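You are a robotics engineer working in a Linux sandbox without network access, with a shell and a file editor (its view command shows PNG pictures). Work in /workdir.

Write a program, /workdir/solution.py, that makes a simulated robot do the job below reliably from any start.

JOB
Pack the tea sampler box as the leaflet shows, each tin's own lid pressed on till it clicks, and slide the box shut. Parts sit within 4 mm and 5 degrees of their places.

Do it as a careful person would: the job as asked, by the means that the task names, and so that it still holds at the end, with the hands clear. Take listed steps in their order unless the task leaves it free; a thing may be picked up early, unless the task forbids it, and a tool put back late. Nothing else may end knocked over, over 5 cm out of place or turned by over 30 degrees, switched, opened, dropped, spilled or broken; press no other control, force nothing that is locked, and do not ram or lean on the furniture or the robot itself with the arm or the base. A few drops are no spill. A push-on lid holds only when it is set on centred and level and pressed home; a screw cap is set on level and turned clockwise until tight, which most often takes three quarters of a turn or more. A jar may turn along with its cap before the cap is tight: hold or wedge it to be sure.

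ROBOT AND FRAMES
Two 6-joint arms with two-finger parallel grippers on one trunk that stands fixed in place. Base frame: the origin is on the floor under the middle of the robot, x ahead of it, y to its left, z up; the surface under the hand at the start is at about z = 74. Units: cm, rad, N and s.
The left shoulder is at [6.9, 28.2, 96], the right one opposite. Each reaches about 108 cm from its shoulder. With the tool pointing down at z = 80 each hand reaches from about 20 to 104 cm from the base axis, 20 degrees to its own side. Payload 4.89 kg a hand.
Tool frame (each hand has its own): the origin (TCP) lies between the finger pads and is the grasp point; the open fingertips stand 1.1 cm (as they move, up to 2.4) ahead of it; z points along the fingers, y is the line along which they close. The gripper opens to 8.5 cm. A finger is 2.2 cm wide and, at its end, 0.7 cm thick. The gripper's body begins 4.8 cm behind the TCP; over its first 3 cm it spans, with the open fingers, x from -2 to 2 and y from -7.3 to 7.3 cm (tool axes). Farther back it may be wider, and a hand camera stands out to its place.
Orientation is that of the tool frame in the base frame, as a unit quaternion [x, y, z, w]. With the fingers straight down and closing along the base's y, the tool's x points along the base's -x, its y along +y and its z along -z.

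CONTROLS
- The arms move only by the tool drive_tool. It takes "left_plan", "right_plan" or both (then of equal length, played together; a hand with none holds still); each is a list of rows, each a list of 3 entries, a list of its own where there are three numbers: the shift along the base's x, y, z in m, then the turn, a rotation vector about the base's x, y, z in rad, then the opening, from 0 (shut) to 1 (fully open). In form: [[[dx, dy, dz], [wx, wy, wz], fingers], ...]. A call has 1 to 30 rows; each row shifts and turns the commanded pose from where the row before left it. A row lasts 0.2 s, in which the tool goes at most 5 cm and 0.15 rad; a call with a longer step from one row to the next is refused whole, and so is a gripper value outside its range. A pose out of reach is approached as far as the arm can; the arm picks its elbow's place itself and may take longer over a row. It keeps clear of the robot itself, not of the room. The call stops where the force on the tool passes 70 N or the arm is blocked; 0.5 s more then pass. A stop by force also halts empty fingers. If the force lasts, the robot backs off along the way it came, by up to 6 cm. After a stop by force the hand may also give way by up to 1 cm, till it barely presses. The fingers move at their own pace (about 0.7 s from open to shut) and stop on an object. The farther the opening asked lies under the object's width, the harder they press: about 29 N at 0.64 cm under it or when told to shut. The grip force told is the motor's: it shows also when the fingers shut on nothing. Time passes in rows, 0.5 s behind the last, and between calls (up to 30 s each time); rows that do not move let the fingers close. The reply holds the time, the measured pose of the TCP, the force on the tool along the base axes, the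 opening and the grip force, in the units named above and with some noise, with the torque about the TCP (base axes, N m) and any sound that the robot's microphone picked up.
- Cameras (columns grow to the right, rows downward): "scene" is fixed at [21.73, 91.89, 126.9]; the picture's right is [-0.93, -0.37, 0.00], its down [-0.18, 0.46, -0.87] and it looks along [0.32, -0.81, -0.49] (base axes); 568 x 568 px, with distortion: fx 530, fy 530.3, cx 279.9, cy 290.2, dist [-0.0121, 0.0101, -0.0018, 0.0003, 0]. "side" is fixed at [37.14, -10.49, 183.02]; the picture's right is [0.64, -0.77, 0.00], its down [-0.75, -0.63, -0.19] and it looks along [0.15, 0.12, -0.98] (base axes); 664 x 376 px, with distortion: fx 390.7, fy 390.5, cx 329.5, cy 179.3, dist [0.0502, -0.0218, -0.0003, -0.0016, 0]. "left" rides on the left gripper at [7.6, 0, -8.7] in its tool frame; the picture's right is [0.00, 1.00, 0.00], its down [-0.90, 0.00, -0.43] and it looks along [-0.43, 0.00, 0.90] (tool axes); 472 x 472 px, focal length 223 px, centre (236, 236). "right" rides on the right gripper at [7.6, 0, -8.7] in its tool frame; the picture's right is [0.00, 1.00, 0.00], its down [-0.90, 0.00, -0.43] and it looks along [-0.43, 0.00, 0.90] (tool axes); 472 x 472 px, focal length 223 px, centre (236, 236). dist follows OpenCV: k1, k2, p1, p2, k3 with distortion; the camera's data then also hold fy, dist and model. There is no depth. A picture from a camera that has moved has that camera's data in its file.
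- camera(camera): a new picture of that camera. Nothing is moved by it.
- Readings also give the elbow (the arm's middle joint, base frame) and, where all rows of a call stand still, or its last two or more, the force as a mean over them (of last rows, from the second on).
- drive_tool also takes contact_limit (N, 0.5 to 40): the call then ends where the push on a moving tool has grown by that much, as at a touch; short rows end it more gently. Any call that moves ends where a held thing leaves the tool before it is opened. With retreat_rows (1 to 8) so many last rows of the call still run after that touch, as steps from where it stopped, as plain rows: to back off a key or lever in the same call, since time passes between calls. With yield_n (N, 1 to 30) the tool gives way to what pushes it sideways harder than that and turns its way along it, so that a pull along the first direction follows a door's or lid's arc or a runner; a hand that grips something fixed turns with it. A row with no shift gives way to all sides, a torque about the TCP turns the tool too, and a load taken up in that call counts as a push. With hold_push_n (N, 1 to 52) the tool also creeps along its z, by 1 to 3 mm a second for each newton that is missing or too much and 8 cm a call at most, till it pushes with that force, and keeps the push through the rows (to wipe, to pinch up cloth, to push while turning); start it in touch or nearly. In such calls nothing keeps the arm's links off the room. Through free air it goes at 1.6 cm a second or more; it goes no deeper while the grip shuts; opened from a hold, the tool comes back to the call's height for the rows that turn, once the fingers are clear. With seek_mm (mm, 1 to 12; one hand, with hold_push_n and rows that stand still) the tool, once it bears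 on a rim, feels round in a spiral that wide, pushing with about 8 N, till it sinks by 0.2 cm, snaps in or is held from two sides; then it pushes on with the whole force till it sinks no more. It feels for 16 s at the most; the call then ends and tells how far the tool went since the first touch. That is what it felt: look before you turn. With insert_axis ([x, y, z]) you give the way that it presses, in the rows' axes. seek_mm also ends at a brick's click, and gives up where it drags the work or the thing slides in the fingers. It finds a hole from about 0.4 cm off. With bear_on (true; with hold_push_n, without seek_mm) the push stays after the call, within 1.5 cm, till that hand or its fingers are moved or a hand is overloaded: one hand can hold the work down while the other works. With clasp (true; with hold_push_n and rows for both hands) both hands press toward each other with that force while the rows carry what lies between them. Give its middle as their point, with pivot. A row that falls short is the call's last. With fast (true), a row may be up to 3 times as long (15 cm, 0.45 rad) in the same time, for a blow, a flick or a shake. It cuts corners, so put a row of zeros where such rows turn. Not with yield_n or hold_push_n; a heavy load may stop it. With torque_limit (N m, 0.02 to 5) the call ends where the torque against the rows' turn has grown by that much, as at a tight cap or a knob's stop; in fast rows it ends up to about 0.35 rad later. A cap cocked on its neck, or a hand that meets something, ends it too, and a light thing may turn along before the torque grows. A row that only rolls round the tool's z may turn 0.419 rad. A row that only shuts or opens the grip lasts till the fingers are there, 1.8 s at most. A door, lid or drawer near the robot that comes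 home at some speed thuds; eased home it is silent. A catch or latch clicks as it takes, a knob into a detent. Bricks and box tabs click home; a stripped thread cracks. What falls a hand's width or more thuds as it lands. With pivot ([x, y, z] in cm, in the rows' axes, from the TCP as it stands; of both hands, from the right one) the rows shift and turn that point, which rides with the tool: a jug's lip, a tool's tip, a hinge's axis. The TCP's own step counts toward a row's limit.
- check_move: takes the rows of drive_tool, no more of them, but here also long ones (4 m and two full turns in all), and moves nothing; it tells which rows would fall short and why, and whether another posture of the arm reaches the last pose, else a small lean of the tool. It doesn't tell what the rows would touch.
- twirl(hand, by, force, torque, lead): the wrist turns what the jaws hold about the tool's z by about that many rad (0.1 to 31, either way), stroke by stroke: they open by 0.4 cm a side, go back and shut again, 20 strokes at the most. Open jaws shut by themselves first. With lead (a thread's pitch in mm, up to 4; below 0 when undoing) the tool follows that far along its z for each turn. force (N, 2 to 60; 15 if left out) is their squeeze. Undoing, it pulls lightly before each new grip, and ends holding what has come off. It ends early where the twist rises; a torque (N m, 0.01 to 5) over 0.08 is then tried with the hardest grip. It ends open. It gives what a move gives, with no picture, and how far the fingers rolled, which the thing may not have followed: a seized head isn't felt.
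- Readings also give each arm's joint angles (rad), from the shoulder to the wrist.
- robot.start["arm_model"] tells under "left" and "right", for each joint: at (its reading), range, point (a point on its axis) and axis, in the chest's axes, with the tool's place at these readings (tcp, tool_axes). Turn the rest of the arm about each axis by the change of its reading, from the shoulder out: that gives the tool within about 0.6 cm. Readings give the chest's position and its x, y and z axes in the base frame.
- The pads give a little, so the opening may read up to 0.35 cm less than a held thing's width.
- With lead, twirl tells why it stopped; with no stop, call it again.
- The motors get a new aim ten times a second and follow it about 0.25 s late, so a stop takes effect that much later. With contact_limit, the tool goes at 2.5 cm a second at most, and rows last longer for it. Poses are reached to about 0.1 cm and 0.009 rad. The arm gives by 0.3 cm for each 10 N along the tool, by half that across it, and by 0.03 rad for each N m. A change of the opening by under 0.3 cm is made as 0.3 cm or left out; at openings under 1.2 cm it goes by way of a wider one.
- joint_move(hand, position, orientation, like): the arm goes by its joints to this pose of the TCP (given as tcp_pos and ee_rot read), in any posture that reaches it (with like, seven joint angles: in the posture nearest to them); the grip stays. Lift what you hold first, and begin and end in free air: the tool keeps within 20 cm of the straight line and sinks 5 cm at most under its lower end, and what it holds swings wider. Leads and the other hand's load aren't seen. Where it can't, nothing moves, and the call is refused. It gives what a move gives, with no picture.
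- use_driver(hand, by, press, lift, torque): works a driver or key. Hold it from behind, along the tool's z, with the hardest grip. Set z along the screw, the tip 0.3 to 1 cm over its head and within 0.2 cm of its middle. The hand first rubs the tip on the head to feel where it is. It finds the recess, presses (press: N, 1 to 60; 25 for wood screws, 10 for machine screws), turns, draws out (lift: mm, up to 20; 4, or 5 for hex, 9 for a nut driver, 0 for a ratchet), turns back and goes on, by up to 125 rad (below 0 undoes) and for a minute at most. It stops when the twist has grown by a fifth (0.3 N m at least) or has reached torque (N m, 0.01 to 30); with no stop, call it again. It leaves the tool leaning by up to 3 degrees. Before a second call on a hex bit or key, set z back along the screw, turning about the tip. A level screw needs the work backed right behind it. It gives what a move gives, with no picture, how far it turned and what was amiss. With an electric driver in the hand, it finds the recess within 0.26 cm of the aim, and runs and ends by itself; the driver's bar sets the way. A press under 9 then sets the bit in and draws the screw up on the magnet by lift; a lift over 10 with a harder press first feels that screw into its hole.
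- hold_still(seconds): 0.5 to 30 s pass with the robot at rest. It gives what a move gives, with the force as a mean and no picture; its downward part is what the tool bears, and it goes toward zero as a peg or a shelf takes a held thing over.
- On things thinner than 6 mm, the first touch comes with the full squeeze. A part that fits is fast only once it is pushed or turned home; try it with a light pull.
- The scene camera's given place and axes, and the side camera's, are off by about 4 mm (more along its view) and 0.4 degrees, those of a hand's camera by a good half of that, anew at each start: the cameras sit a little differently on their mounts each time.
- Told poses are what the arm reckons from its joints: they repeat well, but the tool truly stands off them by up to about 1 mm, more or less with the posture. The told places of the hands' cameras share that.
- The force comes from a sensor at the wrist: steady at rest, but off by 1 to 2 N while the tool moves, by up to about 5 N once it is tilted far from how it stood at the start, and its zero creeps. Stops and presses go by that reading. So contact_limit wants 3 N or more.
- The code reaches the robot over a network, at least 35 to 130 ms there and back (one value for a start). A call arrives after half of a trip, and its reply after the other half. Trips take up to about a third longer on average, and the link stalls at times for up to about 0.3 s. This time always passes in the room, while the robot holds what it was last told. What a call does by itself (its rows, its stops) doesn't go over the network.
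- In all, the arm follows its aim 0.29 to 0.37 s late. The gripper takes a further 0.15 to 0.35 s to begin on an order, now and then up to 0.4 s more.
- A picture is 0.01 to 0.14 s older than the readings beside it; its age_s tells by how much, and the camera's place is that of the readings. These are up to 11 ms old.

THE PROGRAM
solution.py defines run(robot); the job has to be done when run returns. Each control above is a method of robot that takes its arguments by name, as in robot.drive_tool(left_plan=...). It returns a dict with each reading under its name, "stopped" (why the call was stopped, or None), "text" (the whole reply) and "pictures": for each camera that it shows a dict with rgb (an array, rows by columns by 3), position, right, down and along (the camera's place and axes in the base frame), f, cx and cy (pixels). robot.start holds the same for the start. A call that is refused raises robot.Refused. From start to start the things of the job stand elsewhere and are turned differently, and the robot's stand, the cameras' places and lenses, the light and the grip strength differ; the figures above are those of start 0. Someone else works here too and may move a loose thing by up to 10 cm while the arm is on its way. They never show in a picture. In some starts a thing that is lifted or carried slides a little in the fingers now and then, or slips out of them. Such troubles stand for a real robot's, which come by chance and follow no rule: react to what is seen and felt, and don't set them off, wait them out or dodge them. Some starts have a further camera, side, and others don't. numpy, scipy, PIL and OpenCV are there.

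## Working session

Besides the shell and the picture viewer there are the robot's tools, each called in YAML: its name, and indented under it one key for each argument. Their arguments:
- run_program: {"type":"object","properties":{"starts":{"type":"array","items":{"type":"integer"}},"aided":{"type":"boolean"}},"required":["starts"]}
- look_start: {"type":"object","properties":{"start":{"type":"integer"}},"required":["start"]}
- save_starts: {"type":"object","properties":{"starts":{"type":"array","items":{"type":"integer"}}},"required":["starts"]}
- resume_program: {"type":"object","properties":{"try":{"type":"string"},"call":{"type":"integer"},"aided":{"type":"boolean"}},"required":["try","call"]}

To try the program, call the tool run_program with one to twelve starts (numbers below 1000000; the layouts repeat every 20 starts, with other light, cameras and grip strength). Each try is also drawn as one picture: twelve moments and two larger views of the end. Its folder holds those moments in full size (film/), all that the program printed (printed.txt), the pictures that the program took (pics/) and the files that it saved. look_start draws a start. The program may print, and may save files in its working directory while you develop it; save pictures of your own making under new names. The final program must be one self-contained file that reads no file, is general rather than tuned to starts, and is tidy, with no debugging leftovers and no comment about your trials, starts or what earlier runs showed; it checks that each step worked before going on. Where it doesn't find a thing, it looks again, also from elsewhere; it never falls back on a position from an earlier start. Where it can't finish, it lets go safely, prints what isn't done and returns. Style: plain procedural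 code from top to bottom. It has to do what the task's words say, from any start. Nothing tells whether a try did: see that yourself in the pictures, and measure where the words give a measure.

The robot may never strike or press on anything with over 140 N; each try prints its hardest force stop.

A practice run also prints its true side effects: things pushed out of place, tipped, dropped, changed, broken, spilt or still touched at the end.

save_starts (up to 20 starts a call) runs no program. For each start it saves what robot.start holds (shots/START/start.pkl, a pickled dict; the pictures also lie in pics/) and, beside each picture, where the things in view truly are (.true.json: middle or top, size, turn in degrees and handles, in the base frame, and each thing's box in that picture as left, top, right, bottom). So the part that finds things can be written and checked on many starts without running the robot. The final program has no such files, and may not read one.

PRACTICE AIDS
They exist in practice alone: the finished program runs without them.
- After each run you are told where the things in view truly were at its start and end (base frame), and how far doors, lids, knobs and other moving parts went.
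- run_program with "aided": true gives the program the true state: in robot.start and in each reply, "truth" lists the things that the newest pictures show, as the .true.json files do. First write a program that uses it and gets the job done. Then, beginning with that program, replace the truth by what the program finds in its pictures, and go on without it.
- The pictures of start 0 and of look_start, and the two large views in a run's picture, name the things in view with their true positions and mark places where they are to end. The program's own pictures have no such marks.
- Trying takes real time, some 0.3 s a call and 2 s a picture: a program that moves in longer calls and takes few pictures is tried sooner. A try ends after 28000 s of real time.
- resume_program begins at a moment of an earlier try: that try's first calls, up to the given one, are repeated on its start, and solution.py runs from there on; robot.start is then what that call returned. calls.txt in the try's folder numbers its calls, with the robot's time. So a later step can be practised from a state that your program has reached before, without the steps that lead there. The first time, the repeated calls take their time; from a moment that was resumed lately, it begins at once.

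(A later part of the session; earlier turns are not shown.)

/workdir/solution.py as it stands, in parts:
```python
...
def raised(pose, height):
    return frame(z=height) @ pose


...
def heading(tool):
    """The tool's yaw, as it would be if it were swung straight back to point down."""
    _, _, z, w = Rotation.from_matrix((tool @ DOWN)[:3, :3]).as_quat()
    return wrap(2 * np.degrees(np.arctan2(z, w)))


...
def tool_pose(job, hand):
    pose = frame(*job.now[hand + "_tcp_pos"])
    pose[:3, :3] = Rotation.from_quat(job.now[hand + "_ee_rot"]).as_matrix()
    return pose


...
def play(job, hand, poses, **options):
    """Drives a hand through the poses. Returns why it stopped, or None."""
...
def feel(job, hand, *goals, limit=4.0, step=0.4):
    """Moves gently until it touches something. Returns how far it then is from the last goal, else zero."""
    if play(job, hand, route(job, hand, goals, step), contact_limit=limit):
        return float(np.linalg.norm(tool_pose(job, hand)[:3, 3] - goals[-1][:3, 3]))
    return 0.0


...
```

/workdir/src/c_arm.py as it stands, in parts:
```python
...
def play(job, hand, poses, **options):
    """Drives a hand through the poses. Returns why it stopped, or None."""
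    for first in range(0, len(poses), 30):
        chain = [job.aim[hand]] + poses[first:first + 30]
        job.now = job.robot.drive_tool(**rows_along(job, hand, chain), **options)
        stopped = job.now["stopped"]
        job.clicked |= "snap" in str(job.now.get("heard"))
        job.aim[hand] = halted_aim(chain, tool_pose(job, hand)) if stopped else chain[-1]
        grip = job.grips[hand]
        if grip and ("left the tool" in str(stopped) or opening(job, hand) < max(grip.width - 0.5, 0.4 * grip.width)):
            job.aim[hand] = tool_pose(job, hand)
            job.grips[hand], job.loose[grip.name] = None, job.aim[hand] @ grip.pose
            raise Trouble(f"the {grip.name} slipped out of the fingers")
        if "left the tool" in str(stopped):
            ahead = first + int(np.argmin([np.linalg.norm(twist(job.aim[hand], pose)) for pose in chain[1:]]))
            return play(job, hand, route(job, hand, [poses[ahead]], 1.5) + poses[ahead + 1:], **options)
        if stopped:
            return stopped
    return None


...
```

run_program:
  starts: [128,129,130,131,132,133,134,135,136,137,138,139]

```text
start 128: the program ran to its end; ended at 887 s after 539 calls; force stops 0; side effects: none; picture: runs/071_start128/film.png
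truly, at the start (base frame, cm): sampler box middle [61.9, -10.9, 77.1], turned 72.0 degrees; long divider middle [47.9, -32.1, 76.4], turned -95.0 degrees; short divider middle [35.9, -31.1, 76.4], turned -95.0 degrees; short divider middle [39.9, -31.4, 76.4], turned -95.0 degrees; short divider middle [43.9, -31.7, 76.4], turned -95.0 degrees; rooibos tin middle [34.1, 24.5, 75.9], turned -138.0 degrees; mint tin middle [77.3, 27.0, 75.9], turned 78.0 degrees; hibiscus tin middle [67.6, 21.8, 75.9], turned 34.0 degrees; blue pea tin middle [64.5, 8.4, 75.9], turned 160.0 degrees; fennel tin middle [58.1, 16.0, 75.9], turned -87.0 degrees; cacao tin middle [49.0, 38.3, 75.9], turned -65.0 degrees; caddy scoop middle [60.2, -28.0, 74.9], turned 85.0 degrees; sliding lid middle [40.9, -5.3, 74.9], turned -85.0 degrees; rooibos lid middle [69.4, 33.3, 74.6], turned -94.0 degrees; mint lid middle [58.6, 33.1, 74.6], turned -87.0 degrees; hibiscus lid middle [39.1, 40.1, 74.6], turned -133.0 degrees
truly, at the end (base frame, cm): sampler box middle [61.7, -11.5, 77.1], turned 72.0 degrees; long divider middle [61.1, -13.1, 76.4], turned 72.0 degrees; short divider middle [63.7, -5.5, 76.4], turned 162.0 degrees; short divider middle [61.8, -11.0, 76.4], turned 162.0 degrees; short divider middle [60.1, -16.6, 76.4], turned 162.0 degrees; rooibos tin middle [56.4, -18.4, 76.5], turned -111.0 degrees; mint tin middle [58.3, -13.0, 76.5], turned 62.0 degrees; hibiscus tin middle [60.1, -7.4, 76.5], turned 15.0 degrees; blue pea tin middle [62.1, -20.3, 76.5], turned 99.0 degrees; fennel tin middle [63.8, -14.8, 76.5], turned -104.0 degrees; cacao tin middle [65.5, -9.2, 76.5], turned -81.0 degrees; caddy scoop middle [64.5, -2.8, 75.5], turned 72.0 degrees; sliding lid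 middle [61.7, -11.3, 80.1], turned 72.0 degrees; rooibos lid middle [56.4, -18.4, 78.2], turned -70.0 degrees; mint lid middle [58.3, -13.0, 78.2], turned -104.0 degrees; hibiscus lid middle [60.1, -7.4, 78.2], turned -150.0 degrees
The box is packed and shut.

start 129: the program ran to its end; ended at 990 s after 585 calls; force stops 0; side effects: none; picture: runs/071_start129/film.png
truly, at the start (base frame, cm): sampler box middle [73.2, 6.8, 77.1], turned -94.0 degrees; long divider middle [61.3, -21.7, 76.4], turned -55.0 degrees; short divider middle [51.5, -28.5, 76.4], turned -55.0 degrees; short divider middle [54.8, -26.2, 76.4], turned -55.0 degrees; short divider middle [58.0, -23.9, 76.4], turned -55.0 degrees; rooibos tin middle [56.8, 54.7, 75.9], turned 166.0 degrees; mint tin middle [70.2, 41.5, 75.9], turned 99.0 degrees; hibiscus tin middle [87.8, 38.8, 75.9], turned -84.0 degrees; blue pea tin middle [53.2, 41.8, 75.9], turned 38.0 degrees; fennel tin middle [90.5, 28.5, 75.9], turned -176.0 degrees; cacao tin middle [62.8, 24.6, 75.9], turned 91.0 degrees; caddy scoop middle [77.0, -13.7, 74.9], turned -141.0 degrees; sliding lid middle [55.4, 4.5, 74.9], turned -100.0 degrees; rooibos lid middle [68.2, 50.1, 74.6], turned 2.0 degrees; mint lid middle [53.8, 25.6, 74.6], turned 85.0 degrees; hibiscus lid middle [52.6, 33.5, 74.6], turned -88.0 degrees
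truly, at the end (base frame, cm): sampler box middle [73.4, 7.3, 77.1], turned -94.0 degrees; long divider middle [73.6, 9.1, 76.4], turned -94.0 degrees; short divider middle [73.0, 1.1, 76.4], turned -4.0 degrees; short divider middle [73.4, 6.9, 76.4], turned -4.0 degrees; short divider middle [73.8, 12.6, 76.4], turned -4.0 degrees; rooibos tin middle [77.0, 15.4, 76.5], turned 6.0 degrees; mint tin middle [76.5, 9.7, 76.5], turned 94.0 degrees; hibiscus tin middle [76.1, 3.7, 76.5], turned -87.0 degrees; blue pea tin middle [71.3, 15.8, 76.5], turned -8.0 degrees; fennel tin middle [70.7, 9.9, 76.5], turned -177.0 degrees; cacao tin middle [70.4, 4.1, 76.5], turned 88.0 degrees; caddy scoop middle [72.7, -1.8, 75.5], turned -94.0 degrees; sliding lid middle [73.4, 7.2, 80.1], turned -94.0 degrees; rooibos lid middle [77.0, 15.4, 78.2], turned 41.0 degrees; mint lid middle [76.5, 9.7, 78.2], turned 171.0 degrees; hibiscus lid middle [76.1, 3.7, 78.2], turned -92.0 degrees
Trying again: the fingers missed the rooibos tin.
The box is packed and shut.

start 130: the program ran to its end; ended at 884 s after 531 calls; force stops 0; side effects: none; picture: runs/071_start130/film.png
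truly, at the start (base frame, cm): sampler box middle [61.7, 3.1, 77.1], turned 88.0 degrees; long divider middle [60.6, -21.4, 76.4], turned -106.0 degrees; short divider middle [49.1, -18.0, 76.4], turned -106.0 degrees; short divider middle [52.9, -19.1, 76.4], turned -106.0 degrees; short divider middle [56.8, -20.2, 76.4], turned -106.0 degrees; rooibos tin middle [64.1, 41.8, 75.9], turned 73.0 degrees; mint tin middle [75.2, 27.0, 75.9], turned 165.0 degrees; hibiscus tin middle [76.4, 35.0, 75.9], turned -151.0 degrees; blue pea tin middle [76.0, 8.1, 75.9], turned -87.0 degrees; fennel tin middle [59.6, 51.8, 75.9], turned 138.0 degrees; cacao tin middle [72.3, 43.2, 75.9], turned -110.0 degrees; caddy scoop middle [44.4, -33.4, 74.9], turned -52.0 degrees; sliding lid middle [45.4, 4.0, 74.9], turned -90.0 degrees; rooibos lid middle [58.5, 21.7, 74.6], turned 53.0 degrees; mint lid middle [46.2, 22.6, 74.6], turned 93.0 degrees; hibiscus lid middle [52.5, 30.5, 74.6], turned 166.0 degrees
truly, at the end (base frame, cm): sampler box middle [61.9, 2.7, 77.1], turned 88.0 degrees; long divider middle [61.8, 1.0, 76.4], turned 88.0 degrees; short divider middle [62.1, 9.0, 76.4], turned 178.0 degrees; short divider middle [61.9, 3.2, 76.4], turned 178.0 degrees; short divider middle [61.7, -2.6, 76.4], turned 178.0 degrees; rooibos tin middle [58.6, -5.4, 76.5], turned 113.0 degrees; mint tin middle [58.9, 0.4, 76.5], turned 165.0 degrees; hibiscus tin middle [59.2, 6.1, 76.5], turned -155.0 degrees; blue pea tin middle [64.5, -5.5, 76.5], turned -131.0 degrees; fennel tin middle [64.8, 0.0, 76.5], turned 133.0 degrees; cacao tin middle [65.0, 5.9, 76.5], turned -113.0 degrees; caddy scoop middle [62.2, 12.0, 75.5], turned 89.0 degrees; sliding lid middle [61.8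, 2.9, 80.1], turned 88.0 degrees; rooibos lid middle [58.6, -5.4, 78.2], turned -176.0 degrees; mint lid middle [58.9, 0.4, 78.2], turned 92.0 degrees; hibiscus lid middle [59.2, 6.1, 78.2], turned 163.0 degrees
The box is packed and shut.

start 131: the program ran to its end; ended at 899 s after 559 calls; force stops 0; side effects: none; picture: runs/071_start131/film.png
truly, at the start (base frame, cm): sampler box middle [61.8, -6.8, 77.1], turned -88.0 degrees; long divider middle [54.4, -36.4, 76.4], turned -64.0 degrees; short divider middle [43.6, -41.6, 76.4], turned -64.0 degrees; short divider middle [47.2, -39.8, 76.4], turned -64.0 degrees; short divider middle [50.8, -38.1, 76.4], turned -64.0 degrees; rooibos tin middle [73.0, 6.2, 75.9], turned -162.0 degrees; mint tin middle [63.3, 9.9, 75.9], turned -34.0 degrees; hibiscus tin middle [77.6, 29.5, 75.9], turned -57.0 degrees; blue pea tin middle [58.8, 25.1, 75.9], turned -143.0 degrees; fennel tin middle [82.3, 17.2, 75.9], turned 146.0 degrees; cacao tin middle [67.2, 38.9, 75.9], turned 144.0 degrees; caddy scoop middle [65.9, -26.6, 74.9], turned 100.0 degrees; sliding lid middle [43.4, -14.5, 74.9], turned -88.0 degrees; rooibos lid middle [54.2, 34.0, 74.6], turned 136.0 degrees; mint lid middle [41.5, 37.6, 74.6], turned 149.0 degrees; hibiscus lid middle [37.8, 11.7, 74.6], turned -124.0 degrees
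truly, at the end (base frame, cm): sampler box middle [61.8, -6.3, 77.1], turned -88.0 degrees; long divider middle [61.8, -4.6, 76.4], turned -88.0 degrees; short divider middle [62.0, -12.6, 76.4], turned 2.0 degrees; short divider middle [61.9, -6.8, 76.4], turned 2.0 degrees; short divider middle [61.7, -1.0, 76.4], turned 2.0 degrees; rooibos tin middle [64.5, 2.0, 76.5], turned -117.0 degrees; mint tin middle [64.6, -3.7, 76.5], turned 60.0 degrees; hibiscus tin middle [64.9, -9.7, 76.5], turned -56.0 degrees; blue pea tin middle [58.7, 1.9, 76.5], turned 177.0 degrees; fennel tin middle [58.8, -4.1, 76.5], turned 148.0 degrees; cacao tin middle [59.2, -9.9, 76.5], turned 146.0 degrees; caddy scoop middle [62.1, -15.5, 75.5], turned -88.0 degrees; sliding lid middle [61.9, -6.5, 80.1], turned -88.0 degrees; rooibos lid middle [64.5, 2.0, 78.2], turned 177.0 degrees; mint lid middle [64.6, -3.7, 78.2], turned 153.0 degrees; hibiscus lid middle [64.9, -9.7, 78.2], turned -123.0 degrees
Trying again: the scoop slipped out of the fingers.
The box is packed and shut.

start 132: the program ran to its end; ended at 1005 s after 618 calls; force stops 0; side effects: none; picture: runs/071_start132/film.png
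truly, at the start (base frame, cm): sampler box middle [61.4, 1.6, 77.1], turned -81.0 degrees; long divider middle [55.5, -33.1, 76.4], turned -89.0 degrees; short divider middle [43.5, -33.2, 76.4], turned -89.0 degrees; short divider middle [47.5, -33.2, 76.4], turned -89.0 degrees; short divider middle [51.5, -33.1, 76.4], turned -89.0 degrees; rooibos tin middle [55.1, 31.1, 75.9], turned -16.0 degrees; mint tin middle [83.1, 25.0, 75.9], turned -95.0 degrees; hibiscus tin middle [75.5, 11.0, 75.9], turned -105.0 degrees; blue pea tin middle [65.3, 21.5, 75.9], turned 73.0 degrees; fennel tin middle [53.3, 22.3, 75.9], turned 177.0 degrees; cacao tin middle [65.8, 31.1, 75.9], turned -125.0 degrees; caddy scoop middle [66.4, -25.5, 74.9], turned -23.0 degrees; sliding lid middle [44.6, -11.4, 74.9], turned -85.0 degrees; rooibos lid middle [50.5, 40.4, 74.6], turned 118.0 degrees; mint lid middle [46.2, 9.1, 74.6], turned -109.0 degrees; hibiscus lid middle [40.6, 36.8, 74.6], turned 177.0 degrees
truly, at the end (base frame, cm): sampler box middle [61.4, 2.2, 77.1], turned -81.0 degrees; long divider middle [61.2, 3.9, 76.4], turned -81.0 degrees; short divider middle [62.4, -4.0, 76.4], turned 9.0 degrees; short divider middle [61.5, 1.7, 76.4], turned 9.0 degrees; short divider middle [60.6, 7.4, 76.4], turned 9.0 degrees; rooibos tin middle [63.1, 10.7, 76.5], turned 36.0 degrees; mint tin middle [64.1, 5.0, 76.5], turned -89.0 degrees; hibiscus tin middle [64.8, -0.8, 76.5], turned -94.0 degrees; blue pea tin middle [57.3, 10.0, 76.5], turned 40.0 degrees; fennel tin middle [58.3, 4.2, 76.5], turned -163.0 degrees; cacao tin middle [59.1, -1.7, 76.5], turned -117.0 degrees; caddy scoop middle [63.0, -7.0, 75.5], turned -81.0 degrees; sliding lid middle [61.5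, 2.0, 80.1], turned -81.0 degrees; rooibos lid middle [63.1, 10.7, 78.2], turned 170.0 degrees; mint lid middle [64.1, 5.0, 78.2], turned -97.0 degrees; hibiscus lid middle [64.8, -0.8, 78.2], turned -173.0 degrees
Trying again: the fennel tin slipped out of the fingers.
Trying again: the cacao cap slipped out of the fingers.
The box is packed and shut.

start 133: the program ran to its end; ended at 1188 s after 715 calls; force stops 0; side effects: none; picture: runs/071_start133/film.png
truly, at the start (base frame, cm): sampler box middle [70.5, 5.3, 77.1], turned -92.0 degrees; long divider middle [65.5, -26.2, 76.4], turned -89.0 degrees; short divider middle [53.5, -26.4, 76.4], turned -89.0 degrees; short divider middle [57.5, -26.3, 76.4], turned -89.0 degrees; short divider middle [61.5, -26.2, 76.4], turned -89.0 degrees; rooibos tin middle [70.1, 27.4, 75.9], turned -174.0 degrees; mint tin middle [85.1, 48.7, 75.9], turned -145.0 degrees; hibiscus tin middle [84.0, 36.1, 75.9], turned -70.0 degrees; blue pea tin middle [66.1, 37.7, 75.9], turned -96.0 degrees; fennel tin middle [81.6, 9.8, 75.9], turned -79.0 degrees; cacao tin middle [51.0, 30.7, 75.9], turned -64.0 degrees; caddy scoop middle [81.1, -18.6, 74.9], turned 69.0 degrees; sliding lid middle [53.2, 1.4, 74.9], turned -89.0 degrees; rooibos lid middle [74.8, 36.2, 74.6], turned 69.0 degrees; mint lid middle [59.4, 22.3, 74.6], turned -154.0 degrees; hibiscus lid middle [55.0, 44.7, 74.6], turned 50.0 degrees
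truly, at the end (base frame, cm): sampler box middle [70.7, 5.7, 77.1], turned -92.0 degrees; long divider middle [70.8, 7.4, 76.4], turned -92.0 degrees; short divider middle [70.4, -0.6, 76.4], turned 178.0 degrees; short divider middle [70.6, 5.2, 76.4], turned 178.0 degrees; short divider middle [70.8, 11.0, 76.4], turned 178.0 degrees; rooibos tin middle [74.0, 13.8, 76.5], turned -130.0 degrees; mint tin middle [73.8, 8.0, 76.5], turned -148.0 degrees; hibiscus tin middle [73.7, 2.2, 76.5], turned -71.0 degrees; blue pea tin middle [68.1, 14.0, 76.5], turned -142.0 degrees; fennel tin middle [68.0, 8.2, 76.5], turned -83.0 degrees; cacao tin middle [67.8, 2.4, 76.5], turned -66.0 degrees; caddy scoop middle [70.4, -3.7, 75.5], turned -91.0 degrees; sliding lid middle [70.6, 5.5, 80.1], turned -92.0 degrees; rooibos lid middle [74.0, 13.8, 78.2], turned 110.0 degrees; mint lid middle [73.8, 8.0, 78.2], turned -157.0 degrees; hibiscus lid middle [73.7, 2.2, 78.2], turned 48.0 degrees
Trying again: the hibiscus cap does not click on.
Trying again: the fingers missed the hibiscus cap.
Trying again: the cacao cap is not where it was.
The box is packed and shut.

start 134: the program ran to its end; ended at 938 s after 579 calls; force stops 0; side effects: none; picture: runs/071_start134/film.png
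truly, at the start (base frame, cm): sampler box middle [61.6, -10.9, 77.1], turned -85.0 degrees; long divider middle [55.0, -39.0, 76.4], turned -81.0 degrees; short divider middle [43.2, -40.9, 76.4], turned -81.0 degrees; short divider middle [47.1, -40.3, 76.4], turned -81.0 degrees; short divider middle [51.1, -39.6, 76.4], turned -81.0 degrees; rooibos tin middle [70.2, 10.7, 75.9], turned 72.0 degrees; mint tin middle [49.7, 19.4, 75.9], turned 9.0 degrees; hibiscus tin middle [51.7, 6.4, 75.9], turned 111.0 degrees; blue pea tin middle [66.7, 33.0, 75.9], turned -137.0 degrees; fennel tin middle [48.2, 28.5, 75.9], turned -6.0 degrees; cacao tin middle [61.3, 9.4, 75.9], turned -162.0 degrees; caddy scoop middle [56.4, -26.7, 74.9], turned -87.0 degrees; sliding lid middle [45.6, -10.0, 74.9], turned 88.0 degrees; rooibos lid middle [47.0, 39.6, 74.6], turned -73.0 degrees; mint lid middle [43.6, 7.5, 74.6], turned -90.0 degrees; hibiscus lid middle [41.0, 20.4, 74.6], turned 128.0 degrees
truly, at the end (base frame, cm): sampler box middle [61.6, -10.4, 77.1], turned -85.0 degrees; long divider middle [61.5, -8.7, 76.4], turned -85.0 degrees; short divider middle [62.2, -16.7, 76.4], turned 5.0 degrees; short divider middle [61.6, -10.9, 76.4], turned 5.0 degrees; short divider middle [61.2, -5.2, 76.4], turned 5.0 degrees; rooibos tin middle [63.9, -2.1, 76.5], turned 120.0 degrees; mint tin middle [64.3, -7.7, 76.5], turned 13.0 degrees; hibiscus tin middle [64.8, -13.6, 76.5], turned 119.0 degrees; blue pea tin middle [58.1, -2.5, 76.5], turned -173.0 degrees; fennel tin middle [58.5, -8.3, 76.5], turned -4.0 degrees; cacao tin middle [59.0, -14.2, 76.5], turned -157.0 degrees; caddy scoop middle [62.4, -19.7, 75.5], turned -85.0 degrees; sliding lid middle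 [61.7, -10.6, 80.1], turned -85.0 degrees; rooibos lid middle [63.9, -2.1, 78.2], turned -26.0 degrees; mint lid middle [64.3, -7.7, 78.2], turned 5.0 degrees; hibiscus lid middle [64.8, -13.6, 78.2], turned 133.0 degrees
Trying again: the third short divider slipped out of the fingers.
The box is packed and shut.

start 135: the program ran to its end; ended at 870 s after 532 calls; force stops 0; side effects: none; picture: runs/071_start135/film.png
truly, at the start (base frame, cm): sampler box middle [65.0, -12.0, 77.1], turned -86.0 degrees; long divider middle [63.6, -42.5, 76.4], turned -105.0 degrees; short divider middle [52.0, -39.4, 76.4], turned -105.0 degrees; short divider middle [55.9, -40.4, 76.4], turned -105.0 degrees; short divider middle [59.8, -41.4, 76.4], turned -105.0 degrees; rooibos tin middle [78.4, 13.8, 75.9], turned -129.0 degrees; mint tin middle [58.7, 14.5, 75.9], turned -112.0 degrees; hibiscus tin middle [70.0, 11.3, 75.9], turned -112.0 degrees; blue pea tin middle [66.5, 26.1, 75.9], turned 99.0 degrees; fennel tin middle [84.6, 24.3, 75.9], turned -127.0 degrees; cacao tin middle [79.8, -0.5, 75.9], turned -59.0 degrees; caddy scoop middle [70.7, -33.0, 74.9], turned 14.0 degrees; sliding lid middle [49.2, -15.3, 74.9], turned 87.0 degrees; rooibos lid middle [57.6, 29.0, 74.6], turned 83.0 degrees; mint lid middle [51.9, 4.6, 74.6], turned -57.0 degrees; hibiscus lid middle [50.2, 19.2, 74.6], turned 65.0 degrees
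truly, at the end (base frame, cm): sampler box middle [64.9, -11.6, 77.1], turned -86.0 degrees; long divider middle [64.8, -9.8, 76.4], turned -86.0 degrees; short divider middle [65.4, -17.8, 76.4], turned -176.0 degrees; short divider middle [64.9, -12.1, 76.4], turned -176.0 degrees; short divider middle [64.5, -6.3, 76.4], turned -176.0 degrees; rooibos tin middle [67.2, -3.1, 76.5], turned -82.0 degrees; mint tin middle [67.6, -8.9, 76.5], turned -111.0 degrees; hibiscus tin middle [68.1, -14.9, 76.5], turned -109.0 degrees; blue pea tin middle [61.4, -3.6, 76.5], turned 60.0 degrees; fennel tin middle [61.9, -9.5, 76.5], turned -122.0 degrees; cacao tin middle [62.3, -15.3, 76.5], turned -58.0 degrees; caddy scoop middle [65.6, -20.8, 75.5], turned -86.0 degrees; sliding lid middle [64.9, -11.8, 80.1], turned -86.0 degrees; rooibos lid middle [67.2, -3.1, 78.2], turned 129.0 degrees; mint lid middle [67.6, -8.9, 78.2], turned -52.0 degrees; hibiscus lid middle [68.1, -14.9, 78.2], turned 69.0 degrees
The box is packed and shut.

start 136: the program ran to its end; ended at 1317 s after 772 calls; force stops 0; side effects: none; picture: runs/071_start136/film.png
truly, at the start (base frame, cm): sampler box middle [60.1, 3.7, 77.1], turned -90.0 degrees; long divider middle [52.2, -22.7, 76.4], turned -81.0 degrees; short divider middle [40.4, -24.5, 76.4], turned -81.0 degrees; short divider middle [44.3, -23.9, 76.4], turned -81.0 degrees; short divider middle [48.3, -23.2, 76.4], turned -81.0 degrees; rooibos tin middle [62.7, 34.6, 75.9], turned -51.0 degrees; mint tin middle [77.1, 34.2, 75.9], turned -53.0 degrees; hibiscus tin middle [76.4, 43.9, 75.9], turned -64.0 degrees; blue pea tin middle [53.5, 44.6, 75.9], turned -91.0 degrees; fennel tin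 middle [57.9, 52.5, 75.9], turned -119.0 degrees; cacao tin middle [62.7, 26.2, 75.9], turned -73.0 degrees; caddy scoop middle [63.6, -20.6, 74.9], turned 113.0 degrees; sliding lid middle [42.0, 5.0, 74.9], turned -90.0 degrees; rooibos lid middle [49.2, 51.3, 74.6], turned 175.0 degrees; mint lid middle [41.3, 23.2, 74.6], turned -6.0 degrees; hibiscus lid middle [40.4, 40.8, 74.6], turned -160.0 degrees
truly, at the end (base frame, cm): sampler box middle [60.1, 3.7, 77.1], turned -90.0 degrees; long divider middle [60.0, 5.4, 76.4], turned -90.0 degrees; short divider middle [60.1, -2.5, 76.4], turned 0.0 degrees; short divider middle [60.1, 3.2, 76.4], turned 0.0 degrees; short divider middle [60.0, 9.1, 76.4], turned 0.0 degrees; rooibos tin middle [63.0, 11.8, 76.5], turned -7.0 degrees; mint tin middle [63.0, 6.0, 76.5], turned -53.0 degrees; hibiscus tin middle [62.9, 0.3, 76.5], turned -63.0 degrees; blue pea tin middle [57.3, 11.8, 76.5], turned -134.0 degrees; fennel tin middle [57.2, 6.1, 76.5], turned -117.0 degrees; cacao tin middle [57.2, 0.3, 76.5], turned -73.0 degrees; caddy scoop middle [63.6, -20.6, 74.9], turned 113.0 degrees; sliding lid middle [42.0, 5.0, 74.9], turned -90.0 degrees; rooibos lid middle [63.0, 11.8, 78.4], turned -140.0 degrees; mint lid middle [41.3, 23.2, 74.6], turned -6.0 degrees; hibiscus lid middle [40.4, 40.8, 74.6], turned -160.0 degrees
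Trying again: the rooibos cap does not click on.
Giving up: cannot find the rooibos cap.
Not packed: rooibos cap, blue pea cap, mint cap, fennel cap, hibiscus cap, cacao cap, scoop, sliding lid.

start 137: the program ran to its end; ended at 875 s after 528 calls; force stops 0; side effects: none; picture: runs/071_start137/film.png
truly, at the start (base frame, cm): sampler box middle [61.4, 5.9, 77.1], turned -89.0 degrees; long divider middle [47.8, -31.9, 76.4], turned -95.0 degrees; short divider middle [35.9, -30.7, 76.4], turned -95.0 degrees; short divider middle [39.9, -31.1, 76.4], turned -95.0 degrees; short divider middle [43.8, -31.4, 76.4], turned -95.0 degrees; rooibos tin middle [45.8, 42.7, 75.9], turned 165.0 degrees; mint tin middle [36.9, 30.7, 75.9], turned 37.0 degrees; hibiscus tin middle [66.7, 45.8, 75.9], turned 147.0 degrees; blue pea tin middle [54.5, 32.7, 75.9], turned -110.0 degrees; fennel tin middle [55.4, 24.8, 75.9], turned 175.0 degrees; cacao tin middle [47.3, 24.8, 75.9], turned 54.0 degrees; caddy scoop middle [48.9, -18.7, 74.9], turned -74.0 degrees; sliding lid middle [39.4, 3.5, 74.9], turned -23.0 degrees; rooibos lid middle [57.3, 44.0, 74.6], turned 107.0 degrees; mint lid middle [37.0, 21.9, 74.6], turned 109.0 degrees; hibiscus lid middle [30.0, 50.7, 74.6], turned 79.0 degrees
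truly, at the end (base frame, cm): sampler box middle [61.5, 6.3, 77.1], turned -89.0 degrees; long divider middle [61.4, 8.0, 76.4], turned -89.0 degrees; short divider middle [61.6, 0.0, 76.4], turned -179.0 degrees; short divider middle [61.4, 5.8, 76.4], turned -179.0 degrees; short divider middle [61.4, 11.6, 76.4], turned -179.0 degrees; rooibos tin middle [64.2, 14.4, 76.5], turned -149.0 degrees; mint tin middle [64.3, 8.8, 76.5], turned 40.0 degrees; hibiscus tin middle [64.4, 2.9, 76.5], turned 149.0 degrees; blue pea tin middle [58.5, 14.4, 76.5], turned -153.0 degrees; fennel tin middle [58.6, 8.5, 76.5], turned 173.0 degrees; cacao tin middle [58.7, 2.8, 76.5], turned 55.0 degrees; caddy scoop middle [61.7, -3.0, 75.5], turned -88.0 degrees; sliding lid middle [61.4, 6.1, 80.1], turned -89.0 degrees; rooibos lid middle [64.2, 14.4, 78.2], turned 149.0 degrees; mint lid middle [64.3, 8.8, 78.2], turned 110.0 degrees; hibiscus lid middle [64.4, 2.9, 78.2], turned 80.0 degrees
The box is packed and shut.

start 138: the program ran to its end; ended at 845 s after 515 calls; force stops 0; side effects: none; picture: runs/071_start138/film.png
truly, at the start (base frame, cm): sampler box middle [57.3, -5.9, 77.1], turned 91.0 degrees; long divider middle [49.4, -35.4, 76.4], turned -90.0 degrees; short divider middle [37.4, -35.4, 76.4], turned -90.0 degrees; short divider middle [41.4, -35.4, 76.4], turned -90.0 degrees; short divider middle [45.4, -35.4, 76.4], turned -90.0 degrees; rooibos tin middle [49.5, 19.6, 75.9], turned -74.0 degrees; mint tin middle [83.7, 20.5, 75.9], turned 1.0 degrees; hibiscus tin middle [52.9, 38.5, 75.9], turned -84.0 degrees; blue pea tin middle [69.6, 4.5, 75.9], turned 114.0 degrees; fennel tin middle [37.4, 16.6, 75.9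], turned -173.0 degrees; cacao tin middle [61.3, 18.1, 75.9], turned 163.0 degrees; caddy scoop middle [63.7, -26.2, 74.9], turned 81.0 degrees; sliding lid middle [39.5, -13.9, 74.9], turned 83.0 degrees; rooibos lid middle [54.5, 10.6, 74.6], turned -103.0 degrees; mint lid middle [35.5, 3.0, 74.6], turned -169.0 degrees; hibiscus lid middle [60.2, 28.5, 74.6], turned -106.0 degrees
truly, at the end (base frame, cm): sampler box middle [57.1, -6.1, 77.1], turned 91.0 degrees; long divider middle [57.1, -7.8, 76.4], turned 91.0 degrees; short divider middle [57.0, 0.3, 76.4], turned 1.0 degrees; short divider middle [57.2, -5.6, 76.4], turned 1.0 degrees; short divider middle [57.2, -11.4, 76.4], turned 1.0 degrees; rooibos tin middle [54.4, -14.3, 76.5], turned -31.0 degrees; mint tin middle [54.4, -8.6, 76.5], turned 1.0 degrees; hibiscus tin middle [54.3, -2.7, 76.5], turned -81.0 degrees; blue pea tin middle [60.2, -14.3, 76.5], turned 74.0 degrees; fennel tin middle [60.1, -8.5, 76.5], turned -170.0 degrees; cacao tin middle [60.0, -2.6, 76.5], turned 164.0 degrees; caddy scoop middle [57.0, 3.2, 75.5], turned 92.0 degrees; sliding lid middle [57.2, -5.9, 80.1], turned 91.0 degrees; rooibos lid middle [54.4, -14.3, 78.2], turned 30.0 degrees; mint lid middle [54.4, -8.6, 78.2], turned -78.0 degrees; hibiscus lid middle [54.3, -2.7, 78.2], turned -101.0 degrees
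The box is packed and shut.

start 139: the program ran to its end; ended at 1020 s after 626 calls; force stops 0; side effects: none; picture: runs/071_start139/film.png
truly, at the start (base frame, cm): sampler box middle [67.3, 0.5, 77.1], turned -83.0 degrees; long divider middle [59.5, -27.4, 76.4], turned -115.0 degrees; short divider middle [48.7, -22.1, 76.4], turned -115.0 degrees; short divider middle [52.3, -23.9, 76.4], turned -115.0 degrees; short divider middle [55.9, -25.6, 76.4], turned -115.0 degrees; rooibos tin middle [67.0, 27.3, 75.9], turned 12.0 degrees; mint tin middle [57.6, 28.5, 75.9], turned 58.0 degrees; hibiscus tin middle [54.0, 50.9, 75.9], turned -13.0 degrees; blue pea tin middle [69.1, 34.3, 75.9], turned -100.0 degrees; fennel tin middle [85.0, 21.1, 75.9], turned 57.0 degrees; cacao tin middle [48.4, 18.9, 75.9], turned -12.0 degrees; caddy scoop middle [70.8, -29.4, 74.9], turned -144.0 degrees; sliding lid middle [46.1, 0.1, 74.9], turned -97.0 degrees; rooibos lid middle [40.9, 45.2, 74.6], turned -68.0 degrees; mint lid middle [57.6, 40.2, 74.6], turned 113.0 degrees; hibiscus lid middle [45.5, 26.5, 74.6], turned 58.0 degrees
truly, at the end (base frame, cm): sampler box middle [67.2, 1.1, 77.1], turned -83.0 degrees; long divider middle [67.0, 2.8, 76.4], turned -83.0 degrees; short divider middle [68.0, -5.1, 76.4], turned -173.0 degrees; short divider middle [67.3, 0.6, 76.4], turned -173.0 degrees; short divider middle [66.5, 6.3, 76.4], turned -173.0 degrees; rooibos tin middle [69.1, 9.6, 76.5], turned 60.0 degrees; mint tin middle [69.8, 4.0, 76.5], turned 64.0 degrees; hibiscus tin middle [70.6, -1.9, 76.5], turned -3.0 degrees; blue pea tin middle [63.4, 8.9, 76.5], turned -135.0 degrees; fennel tin middle [64.2,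 3.1, 76.5], turned 65.0 degrees; cacao tin middle [64.9, -2.7, 76.5], turned -3.0 degrees; caddy scoop middle [68.4, -8.2, 75.5], turned -82.0 degrees; sliding lid middle [67.3, 1.0, 80.1], turned -83.0 degrees; rooibos lid middle [69.1, 9.6, 78.2], turned -18.0 degrees; mint lid middle [69.8, 4.0, 78.2], turned 120.0 degrees; hibiscus lid middle [70.6, -1.9, 78.2], turned 64.0 degrees
Trying again: the mint tin slipped out of the fingers.
Trying again: the scoop slipped out of the fingers.
The box is packed and shut.
```

```bash
cd /workdir; cat dev/replay.py; d=runs/071_start136; ls $d; awk '{print $1,$2,$4}' $d/calls.txt | sed -n 262,345p | tr '\n' ';' | sed 's/drive_tool/d/g;s/camera/C/g'; echo; ls $d/pics/*.png | sed 's/.*\///' | sort -n | awk -F_ '$1>=280 && $1<=460' | tr '\n' ' '
```

```text
# rebuilds the job of a clean run from its pictures
exec(open('/workdir/dev/off.py').read())
def pic(d,n):
    f=glob.glob(f'{d}/pics/{n:03d}_*.png')[0] if isinstance(n,int) else f'{d}/pics/{n}.png'
    p=json.load(open(f[:-4]+'.json')); p['rgb']=cv2.imread(f)[:,:,::-1].copy(); return f[:-4].split('_')[-1],p
def view_of(job,d,n,width=8.53):
    h,p=pic(d,n); job.now={h+'_gripper_width':width}; job.robot=SimpleNamespace(camera=lambda camera:{'pictures':{h:p}}); return take(job,h)
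def numbers(d): return sorted(n for n in (int(os.path.basename(f).split('_')[0]) for f in glob.glob(d+'/pics/*.png')) if n)
def rebuild(d,told):
    global look,park
    job=SimpleNamespace(clicked=False,worker='left',grey={},fingers=dict.fromkeys(HANDS,FULL_OPENING),grips=dict.fromkeys(HANDS),misses={h:[] for h in HANDS},nudged=[],table=dict.fromkeys(HANDS,74.0),ground=None,box=None,rack=None,leaflet=None,loose=dict.fromkeys(ORDER),lost=set(ORDER),packed={},told_mount=dict(told),mount=dict(told))
    it=iter(numbers(d)); look=lambda job,h,t:view_of(job,d,next(it)); park=lambda *a:None
    survey(job,[0.0,-6.0,5.0]); mark_out_table(job)
    for h in HANDS: calibrate(job,h)
    return job
def told_of(d): return pickle.load(open(sorted(glob.glob(d+'/state_*.pkl'))[-1],'rb'))['told_mount']
def pack_upto(job,name):
    for n in ORDER[:ORDER.index(name)]: job.packed[n]=PARTS[n].seats[0]; job.loose.pop(n,None)
calls.txt
film
film.png
pics
printed.txt
solution.py
262 400.4 d;263 401.2 d;264 401.3 C;265 404.8 d;266 404.9 C;267 407.4 d;268 408.2 d;269 409.9 d;270 412.6 d;271 417.3 d;272 418.1 d;273 418.1 C;274 419.1 d;275 423.3 d;276 424.8 d;277 426.4 d;278 427.4 d;279 428.3 d;280 428.3 C;281 431.2 d;282 432.0 d;283 432.1 C;284 436.2 d;285 436.2 C;286 438.7 d;287 439.5 d;288 440.4 d;289 442.2 d;290 443.9 d;291 448.7 d;292 449.6 d;293 449.6 C;294 450.6 d;295 451.4 d;296 452.3 d;297 453.1 d;298 455.1 d;299 456.4 d;300 457.4 d;301 458.4 d;302 459.9 d;303 461.5 d;304 462.6 d;305 463.4 d;306 463.4 C;307 466.3 d;308 467.1 d;309 467.2 C;310 469.3 d;311 470.3 d;312 472.5 d;313 475.1 d;314 476.2 d;315 478.1 d;316 480.9 d;317 482.0 d;318 483.7 d;319 485.4 d;320 487.6 d;321 488.5 d;322 488.5 C;323 490.4 d;324 491.2 d;325 491.2 C;326 493.1 d;327 493.9 d;328 494.0 C;329 495.6 d;330 496.5 d;331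 496.5 C;332 498.2 d;333 502.1 d;334 503.8 d;335 503.8 C;336 505.4 d;337 506.3 d;338 506.3 C;339 508.2 d;340 509.0 d;341 509.1 C;342 510.7 d;343 511.6 d;344 511.6 C;345 519.4 d;
281_left.png 283_left.png 291_left.png 298_left.png 302_left.png 304_left.png 311_left.png 319_left.png 322_left.png 324_left.png 333_left.png 346_left.png 349_left.png 363_left.png 366_left.png 369_left.png 372_left.png 377_right.png 380_right.png 383_right.png 386_right.png 391_left.png 394_left.png 397_left.png 400_left.png 403_left.png 406_left.png 409_left.png 412_left.png 417_left.png 420_left.png 423_left.png 426_left.png 429_left.png 432_left.png 435_left.png 438_left.png 443_left.png 446_left.png 449_left.png 452_left.png 457_left.png 460_left.png 
```

```bash
cd /workdir; python3 - <<'E'
import cv2,glob,numpy as np
ims=[]
for n in (333,346,349,391,394,403):
    f=glob.glob(f'runs/071_start136/pics/{n}_*.png')[0]
    im=cv2.resize(cv2.imread(f)[60:380,76:396],None,fx=1.6,fy=1.6,interpolation=cv2.INTER_CUBIC); cv2.putText(im,f.split('/')[-1],(4,18),0,.6,(0,255,255),2); ims.append(im)
cv2.imwrite('v/a.png',np.vstack([np.hstack(ims[:3]),np.hstack(ims[3:])]))
E
```

```text
(no output)
```

View /workdir/v/a.png

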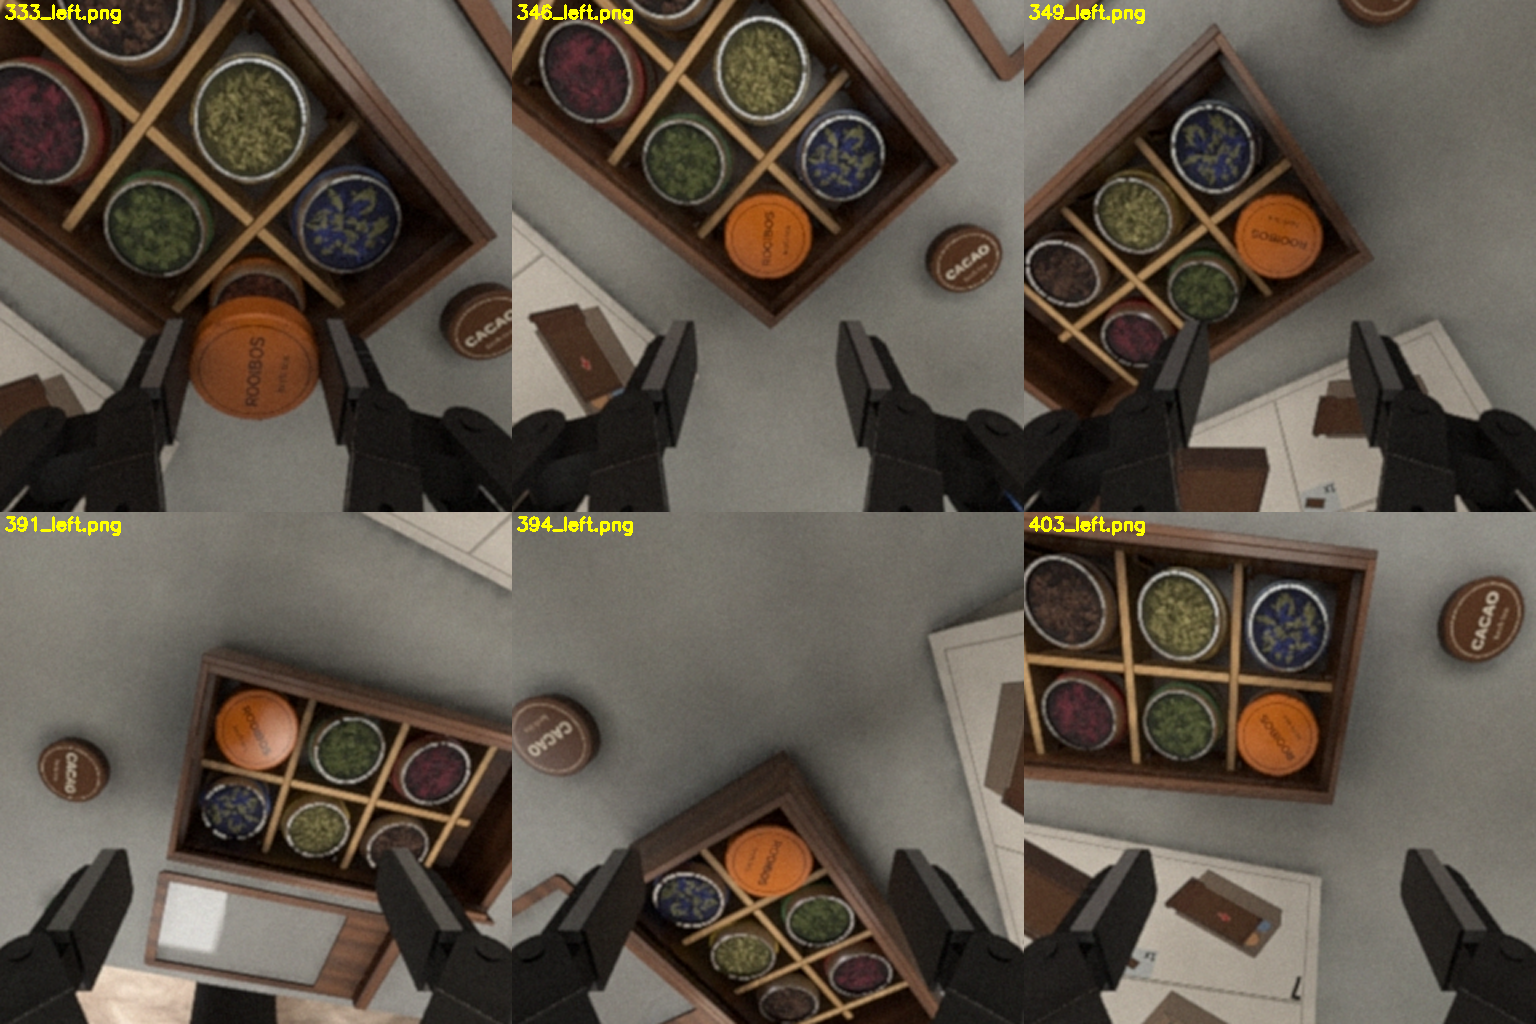

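```bash
cd /workdir; cat src/*.py > solution.py; cat >> solution.py <<'E'


def run(robot):
    job = SimpleNamespace(robot=robot, now=robot.start, clicked=False, fingers={'left': 0.0}, grips={'left': None})
    hand = 'left'
    job.aim = {hand: tool_pose(job, hand)}
    home = raised(job.aim[hand], -1.6)
    def tell(w):
        n = job.now
        print(w, (tool_pose(job, hand)[:3, 3] - home[:3, 3]).round(2), n['left_ft_force'], n['left_torque'], n['left_gripper_width'], n.get('heard'), str(n['stopped'])[:200])
    print(home[:3, 3], heading(home)); tell('start')
    feel(job, hand, raised(home, -0.5), step=0.25); tell('touch')
    for limit in (35.0, 40.0):
        feel(job, hand, raised(home, -1.8), limit=limit, step=0.2); tell('press')
        play(job, hand, [raised(home, 0.4), raised(home, 0.8)]); tell('up')
        feel(job, hand, raised(home, -0.5), step=0.15); tell('touch')
    for force in (30, 40, 45, 50, 52):
        job.now = robot.drive_tool(left_plan=[[[0, 0, 0], [0, 0, 0], 0]] * 12, hold_push_n=force); tell(force)
        if job.now.get('heard'): break
    print(job.now['text'])
E
```

```text
(no output)
```

resume_program:
  try: "071_start136"
  call: 311

```text
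start 136: the program ran to its end; ended at 500 s after 12 calls; force stops 0; side effects: tin rooibos lid is still touched; picture: runs/072_start136/film.png
truly, at the start (base frame, cm): sampler box middle [60.1, 3.7, 77.1], turned -90.0 degrees; long divider middle [52.2, -22.7, 76.4], turned -81.0 degrees; short divider middle [40.4, -24.5, 76.4], turned -81.0 degrees; short divider middle [44.3, -23.9, 76.4], turned -81.0 degrees; short divider middle [48.3, -23.2, 76.4], turned -81.0 degrees; rooibos tin middle [62.7, 34.6, 75.9], turned -51.0 degrees; mint tin middle [77.1, 34.2, 75.9], turned -53.0 degrees; hibiscus tin middle [76.4, 43.9, 75.9], turned -64.0 degrees; blue pea tin middle [53.5, 44.6, 75.9], turned -91.0 degrees; fennel tin middle [57.9, 52.5, 75.9], turned -119.0 degrees; cacao tin middle [62.7, 26.2, 75.9], turned -73.0 degrees; caddy scoop middle [63.6, -20.6, 74.9], turned 113.0 degrees; sliding lid middle [42.0, 5.0, 74.9], turned -90.0 degrees; rooibos lid middle [49.2, 51.3, 74.6], turned 175.0 degrees; mint lid middle [41.3, 23.2, 74.6], turned -6.0 degrees; hibiscus lid middle [40.4, 40.8, 74.6], turned -160.0 degrees
truly, at the end (base frame, cm): sampler box middle [60.1, 3.7, 77.1], turned -90.0 degrees; long divider middle [60.1, 5.4, 76.4], turned -90.0 degrees; short divider middle [60.1, -2.5, 76.4], turned 0.0 degrees; short divider middle [60.1, 3.2, 76.4], turned 0.0 degrees; short divider middle [60.1, 9.0, 76.4], turned 0.0 degrees; rooibos tin middle [63.3, 11.7, 76.5], turned -7.0 degrees; mint tin middle [63.0, 6.0, 76.5], turned -53.0 degrees; hibiscus tin middle [62.9, 0.3, 76.5], turned -63.0 degrees; blue pea tin middle [57.3, 11.8, 76.5], turned -134.0 degrees; fennel tin middle [57.3, 6.1, 76.5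], turned -117.0 degrees; cacao tin middle [57.2, 0.3, 76.5], turned -73.0 degrees; caddy scoop middle [63.6, -20.6, 74.9], turned 113.0 degrees; sliding lid middle [42.0, 5.0, 74.9], turned -90.0 degrees; rooibos lid middle [63.3, 11.7, 78.2], turned -140.0 degrees; mint lid middle [41.3, 23.2, 74.6], turned -6.0 degrees; hibiscus lid middle [40.4, 40.8, 74.6], turned -160.0 degrees
 -0.7, 0.3] [0.1, -0.1, 0.01] 0.0 None stopped in row 8 (left hand): the force on the tool changed by as much as was asked; the commanded pose now lies on the row's line, as far along as the tool got
press [0.14 0.01 0.08] [-0.7, -0.2, 4.5] [0.03, -0.11, 0.0] 0.0 snap stopped in row 11 (left hand): the force on the tool changed by as much as was asked; the commanded pose now lies on the row's line, as far along as the tool got
up [-0.03  0.04  0.65] [-0.3, -0.3, -1.2] [0.04, -0.06, 0.0] 0.0 None None
touch [0.01 0.04 0.1 ] [-0.4, -0.6, 0.2] [0.07, -0.06, 0.0] 0.0 None stopped in row 6 (left hand): the force on the tool changed by as much as was asked; the commanded pose now lies on the row's line, as far along as the tool got
press [0.14 0.   0.09] [-0.8, -0.2, 4.6] [0.02, -0.1, 0.0] 0.0 None stopped in row 10 (left hand): the force on the tool changed by as much as was asked; the commanded pose now lies on the row's line, as far along as the tool got
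up [0.01 0.02 0.6 ] [-0.3, -0.5, -1.2] [0.06, -0.07, 0.0] 0.0 None None
touch [0.02 0.02 0.09] [-0.2, -0.5, -0.3] [0.06, -0.08, 0.01] 0.0 None stopped in row 7 (left hand): the force on the tool changed by as much as was asked; the commanded pose now lies on the row's line, as far along as the tool got
30 [0.14 0.02 0.02] [-3.4, 1.5, 29.6] [0.13, 0.1, 0.02] 0.0 None None
40 [ 0.22 -0.06 -0.02] [-4.2, 0.6, 40.3] [0.15, 0.11, 0.02] 0.0 None None
45 [ 0.27 -0.06 -0.01] [-5.0, 1.0, 44.5] [0.1, 0.14, 0.03] 0.0 None None
50 [ 0.27 -0.08 -0.02] [-4.4, 1.4, 50.9] [0.15, 0.11, 0.04] 0.0 None None
52 [ 0.27 -0.1  -0.02] [-4.8, 1.7, 53.1] [0.14, 0.15, 0.04] 0.0 None None
clock: 499.5
left_tcp_pos: [63.12, 11.65, 81.15]
left_ee_rot: [0.313, 0.95, 0.001, 0.006]
left_ft_force: [-4.8, 1.7, 53.1]
left_mean force: [-4.58, 1.48, 51.96]
left_torque: [0.14, 0.15, 0.04]
left_gripper_width: 0.0
left_grip_force: 28.1
left_joint angles: [0.279, 0.595, 0.0, 1.703, 2.307, 1.573, -0.358]
left_elbow: [28.71, 34.78, 131.19]
right_tcp_pos: [35.88, -47.96, 105.95]
right_ee_rot: [-0.002, 1.0, 0.0, 0.002]
right_ft_force: [-0.3, 0.1, -1.2]
right_mean force: [-0.21, 0.19, -0.98]
right_torque: [-0.03, -0.05, -0.02]
right_gripper_width: 1.61
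right_grip_force: 0.1
right_joint angles: [-0.651, -0.536, 0.0, 2.169, 1.635, 1.569, -0.656]
right_elbow: [-10.89, -28.3, 132.51]
left joints allow a turn about the tool's z of: [2.618, -3.316]
chest position: [-0.12, -0.0, 96.02]
chest axes: [[1.0, 0.0, 0.0012], [0.0, 1.0, 0.0002], [-0.0012, -0.0002, 1.0]]
```

```bash
cd /workdir; cat src/*.py > solution.py; cat >> solution.py <<'E'


def run(robot):
    job = SimpleNamespace(robot=robot, now=robot.start, clicked=False, fingers={'left': 0.0}, grips={'left': None})
    hand = 'left'
    job.aim = {hand: tool_pose(job, hand)}
    home = job.aim[hand]
    def tell(w):
        n = job.now
        print(w, tool_pose(job, hand)[:3, 3].round(2), n['left_ft_force'], n['left_torque'], n.get('heard'), str(n['stopped'])[:60])
    tell('start')
    for force in (15, 22, 30, 35, 40, 45, 50, 52):
        job.now = robot.drive_tool(left_plan=[[[0, 0, 0], [0, 0, 0], 0]] * 8, hold_push_n=force); tell(force)
        if job.now.get('heard'): break
E
```

```text
(no output)
```

resume_program:
  try: "071_start136"
  call: 316

```text
start 136: the program ran to its end; ended at 499 s after 8 calls; force stops 0; side effects: tin rooibos lid is still touched; picture: runs/073_start136/film.png
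truly, at the start (base frame, cm): sampler box middle [60.1, 3.7, 77.1], turned -90.0 degrees; long divider middle [52.2, -22.7, 76.4], turned -81.0 degrees; short divider middle [40.4, -24.5, 76.4], turned -81.0 degrees; short divider middle [44.3, -23.9, 76.4], turned -81.0 degrees; short divider middle [48.3, -23.2, 76.4], turned -81.0 degrees; rooibos tin middle [62.7, 34.6, 75.9], turned -51.0 degrees; mint tin middle [77.1, 34.2, 75.9], turned -53.0 degrees; hibiscus tin middle [76.4, 43.9, 75.9], turned -64.0 degrees; blue pea tin middle [53.5, 44.6, 75.9], turned -91.0 degrees; fennel tin middle [57.9, 52.5, 75.9], turned -119.0 degrees; cacao tin middle [62.7, 26.2, 75.9], turned -73.0 degrees; caddy scoop middle [63.6, -20.6, 74.9], turned 113.0 degrees; sliding lid middle [42.0, 5.0, 74.9], turned -90.0 degrees; rooibos lid middle [49.2, 51.3, 74.6], turned 175.0 degrees; mint lid middle [41.3, 23.2, 74.6], turned -6.0 degrees; hibiscus lid middle [40.4, 40.8, 74.6], turned -160.0 degrees
truly, at the end (base frame, cm): sampler box middle [60.1, 3.7, 77.1], turned -90.0 degrees; long divider middle [60.1, 5.4, 76.4], turned -90.0 degrees; short divider middle [60.1, -2.5, 76.4], turned 0.0 degrees; short divider middle [60.1, 3.2, 76.4], turned 0.0 degrees; short divider middle [60.0, 9.0, 76.4], turned 0.0 degrees; rooibos tin middle [63.2, 11.7, 76.5], turned -7.0 degrees; mint tin middle [63.0, 6.0, 76.5], turned -53.0 degrees; hibiscus tin middle [62.9, 0.3, 76.5], turned -63.0 degrees; blue pea tin middle [57.3, 11.8, 76.5], turned -134.0 degrees; fennel tin middle [57.2, 6.1, 76.5], turned -117.0 degrees; cacao tin middle [57.2, 0.3, 76.5], turned -73.0 degrees; caddy scoop middle [63.6, -20.6, 74.9], turned 113.0 degrees; sliding lid middle [42.0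, 5.0, 74.9], turned -90.0 degrees; rooibos lid middle [63.2, 11.6, 78.3], turned -140.0 degrees; mint lid middle [41.3, 23.2, 74.6], turned -6.0 degrees; hibiscus lid middle [40.4, 40.8, 74.6], turned -160.0 degrees
start [63.03 11.74 81.39] [1.0, 0.7, 3.9] [-0.05, -0.06, 0.0] None stopped in row 10 (left hand): the force on the tool changed
15 [63.02 11.73 81.35] [0.1, 0.6, 15.0] [-0.01, 0.03, 0.01] None None
22 [63.05 11.71 81.34] [-1.1, 0.9, 21.8] [0.05, 0.04, 0.0] None None
30 [63.07 11.73 81.28] [-2.0, 0.5, 30.4] [-0.02, 0.07, -0.01] None None
35 [63.09 11.69 81.28] [-1.0, 2.0, 34.6] [0.04, 0.14, -0.01] None None
40 [63.13 11.65 81.29] [-2.8, 1.9, 41.0] [0.14, 0.08, 0.0] None None
45 [63.16 11.64 81.29] [-2.1, 0.7, 45.0] [0.09, 0.1, 0.0] None None
50 [63.25 11.65 81.3 ] [-3.5, 1.3, 49.6] [0.08, 0.09, 0.0] None None
52 [63.29 11.63 81.3 ] [-3.0, 1.1, 51.6] [0.1, 0.13, 0.01] None None
```

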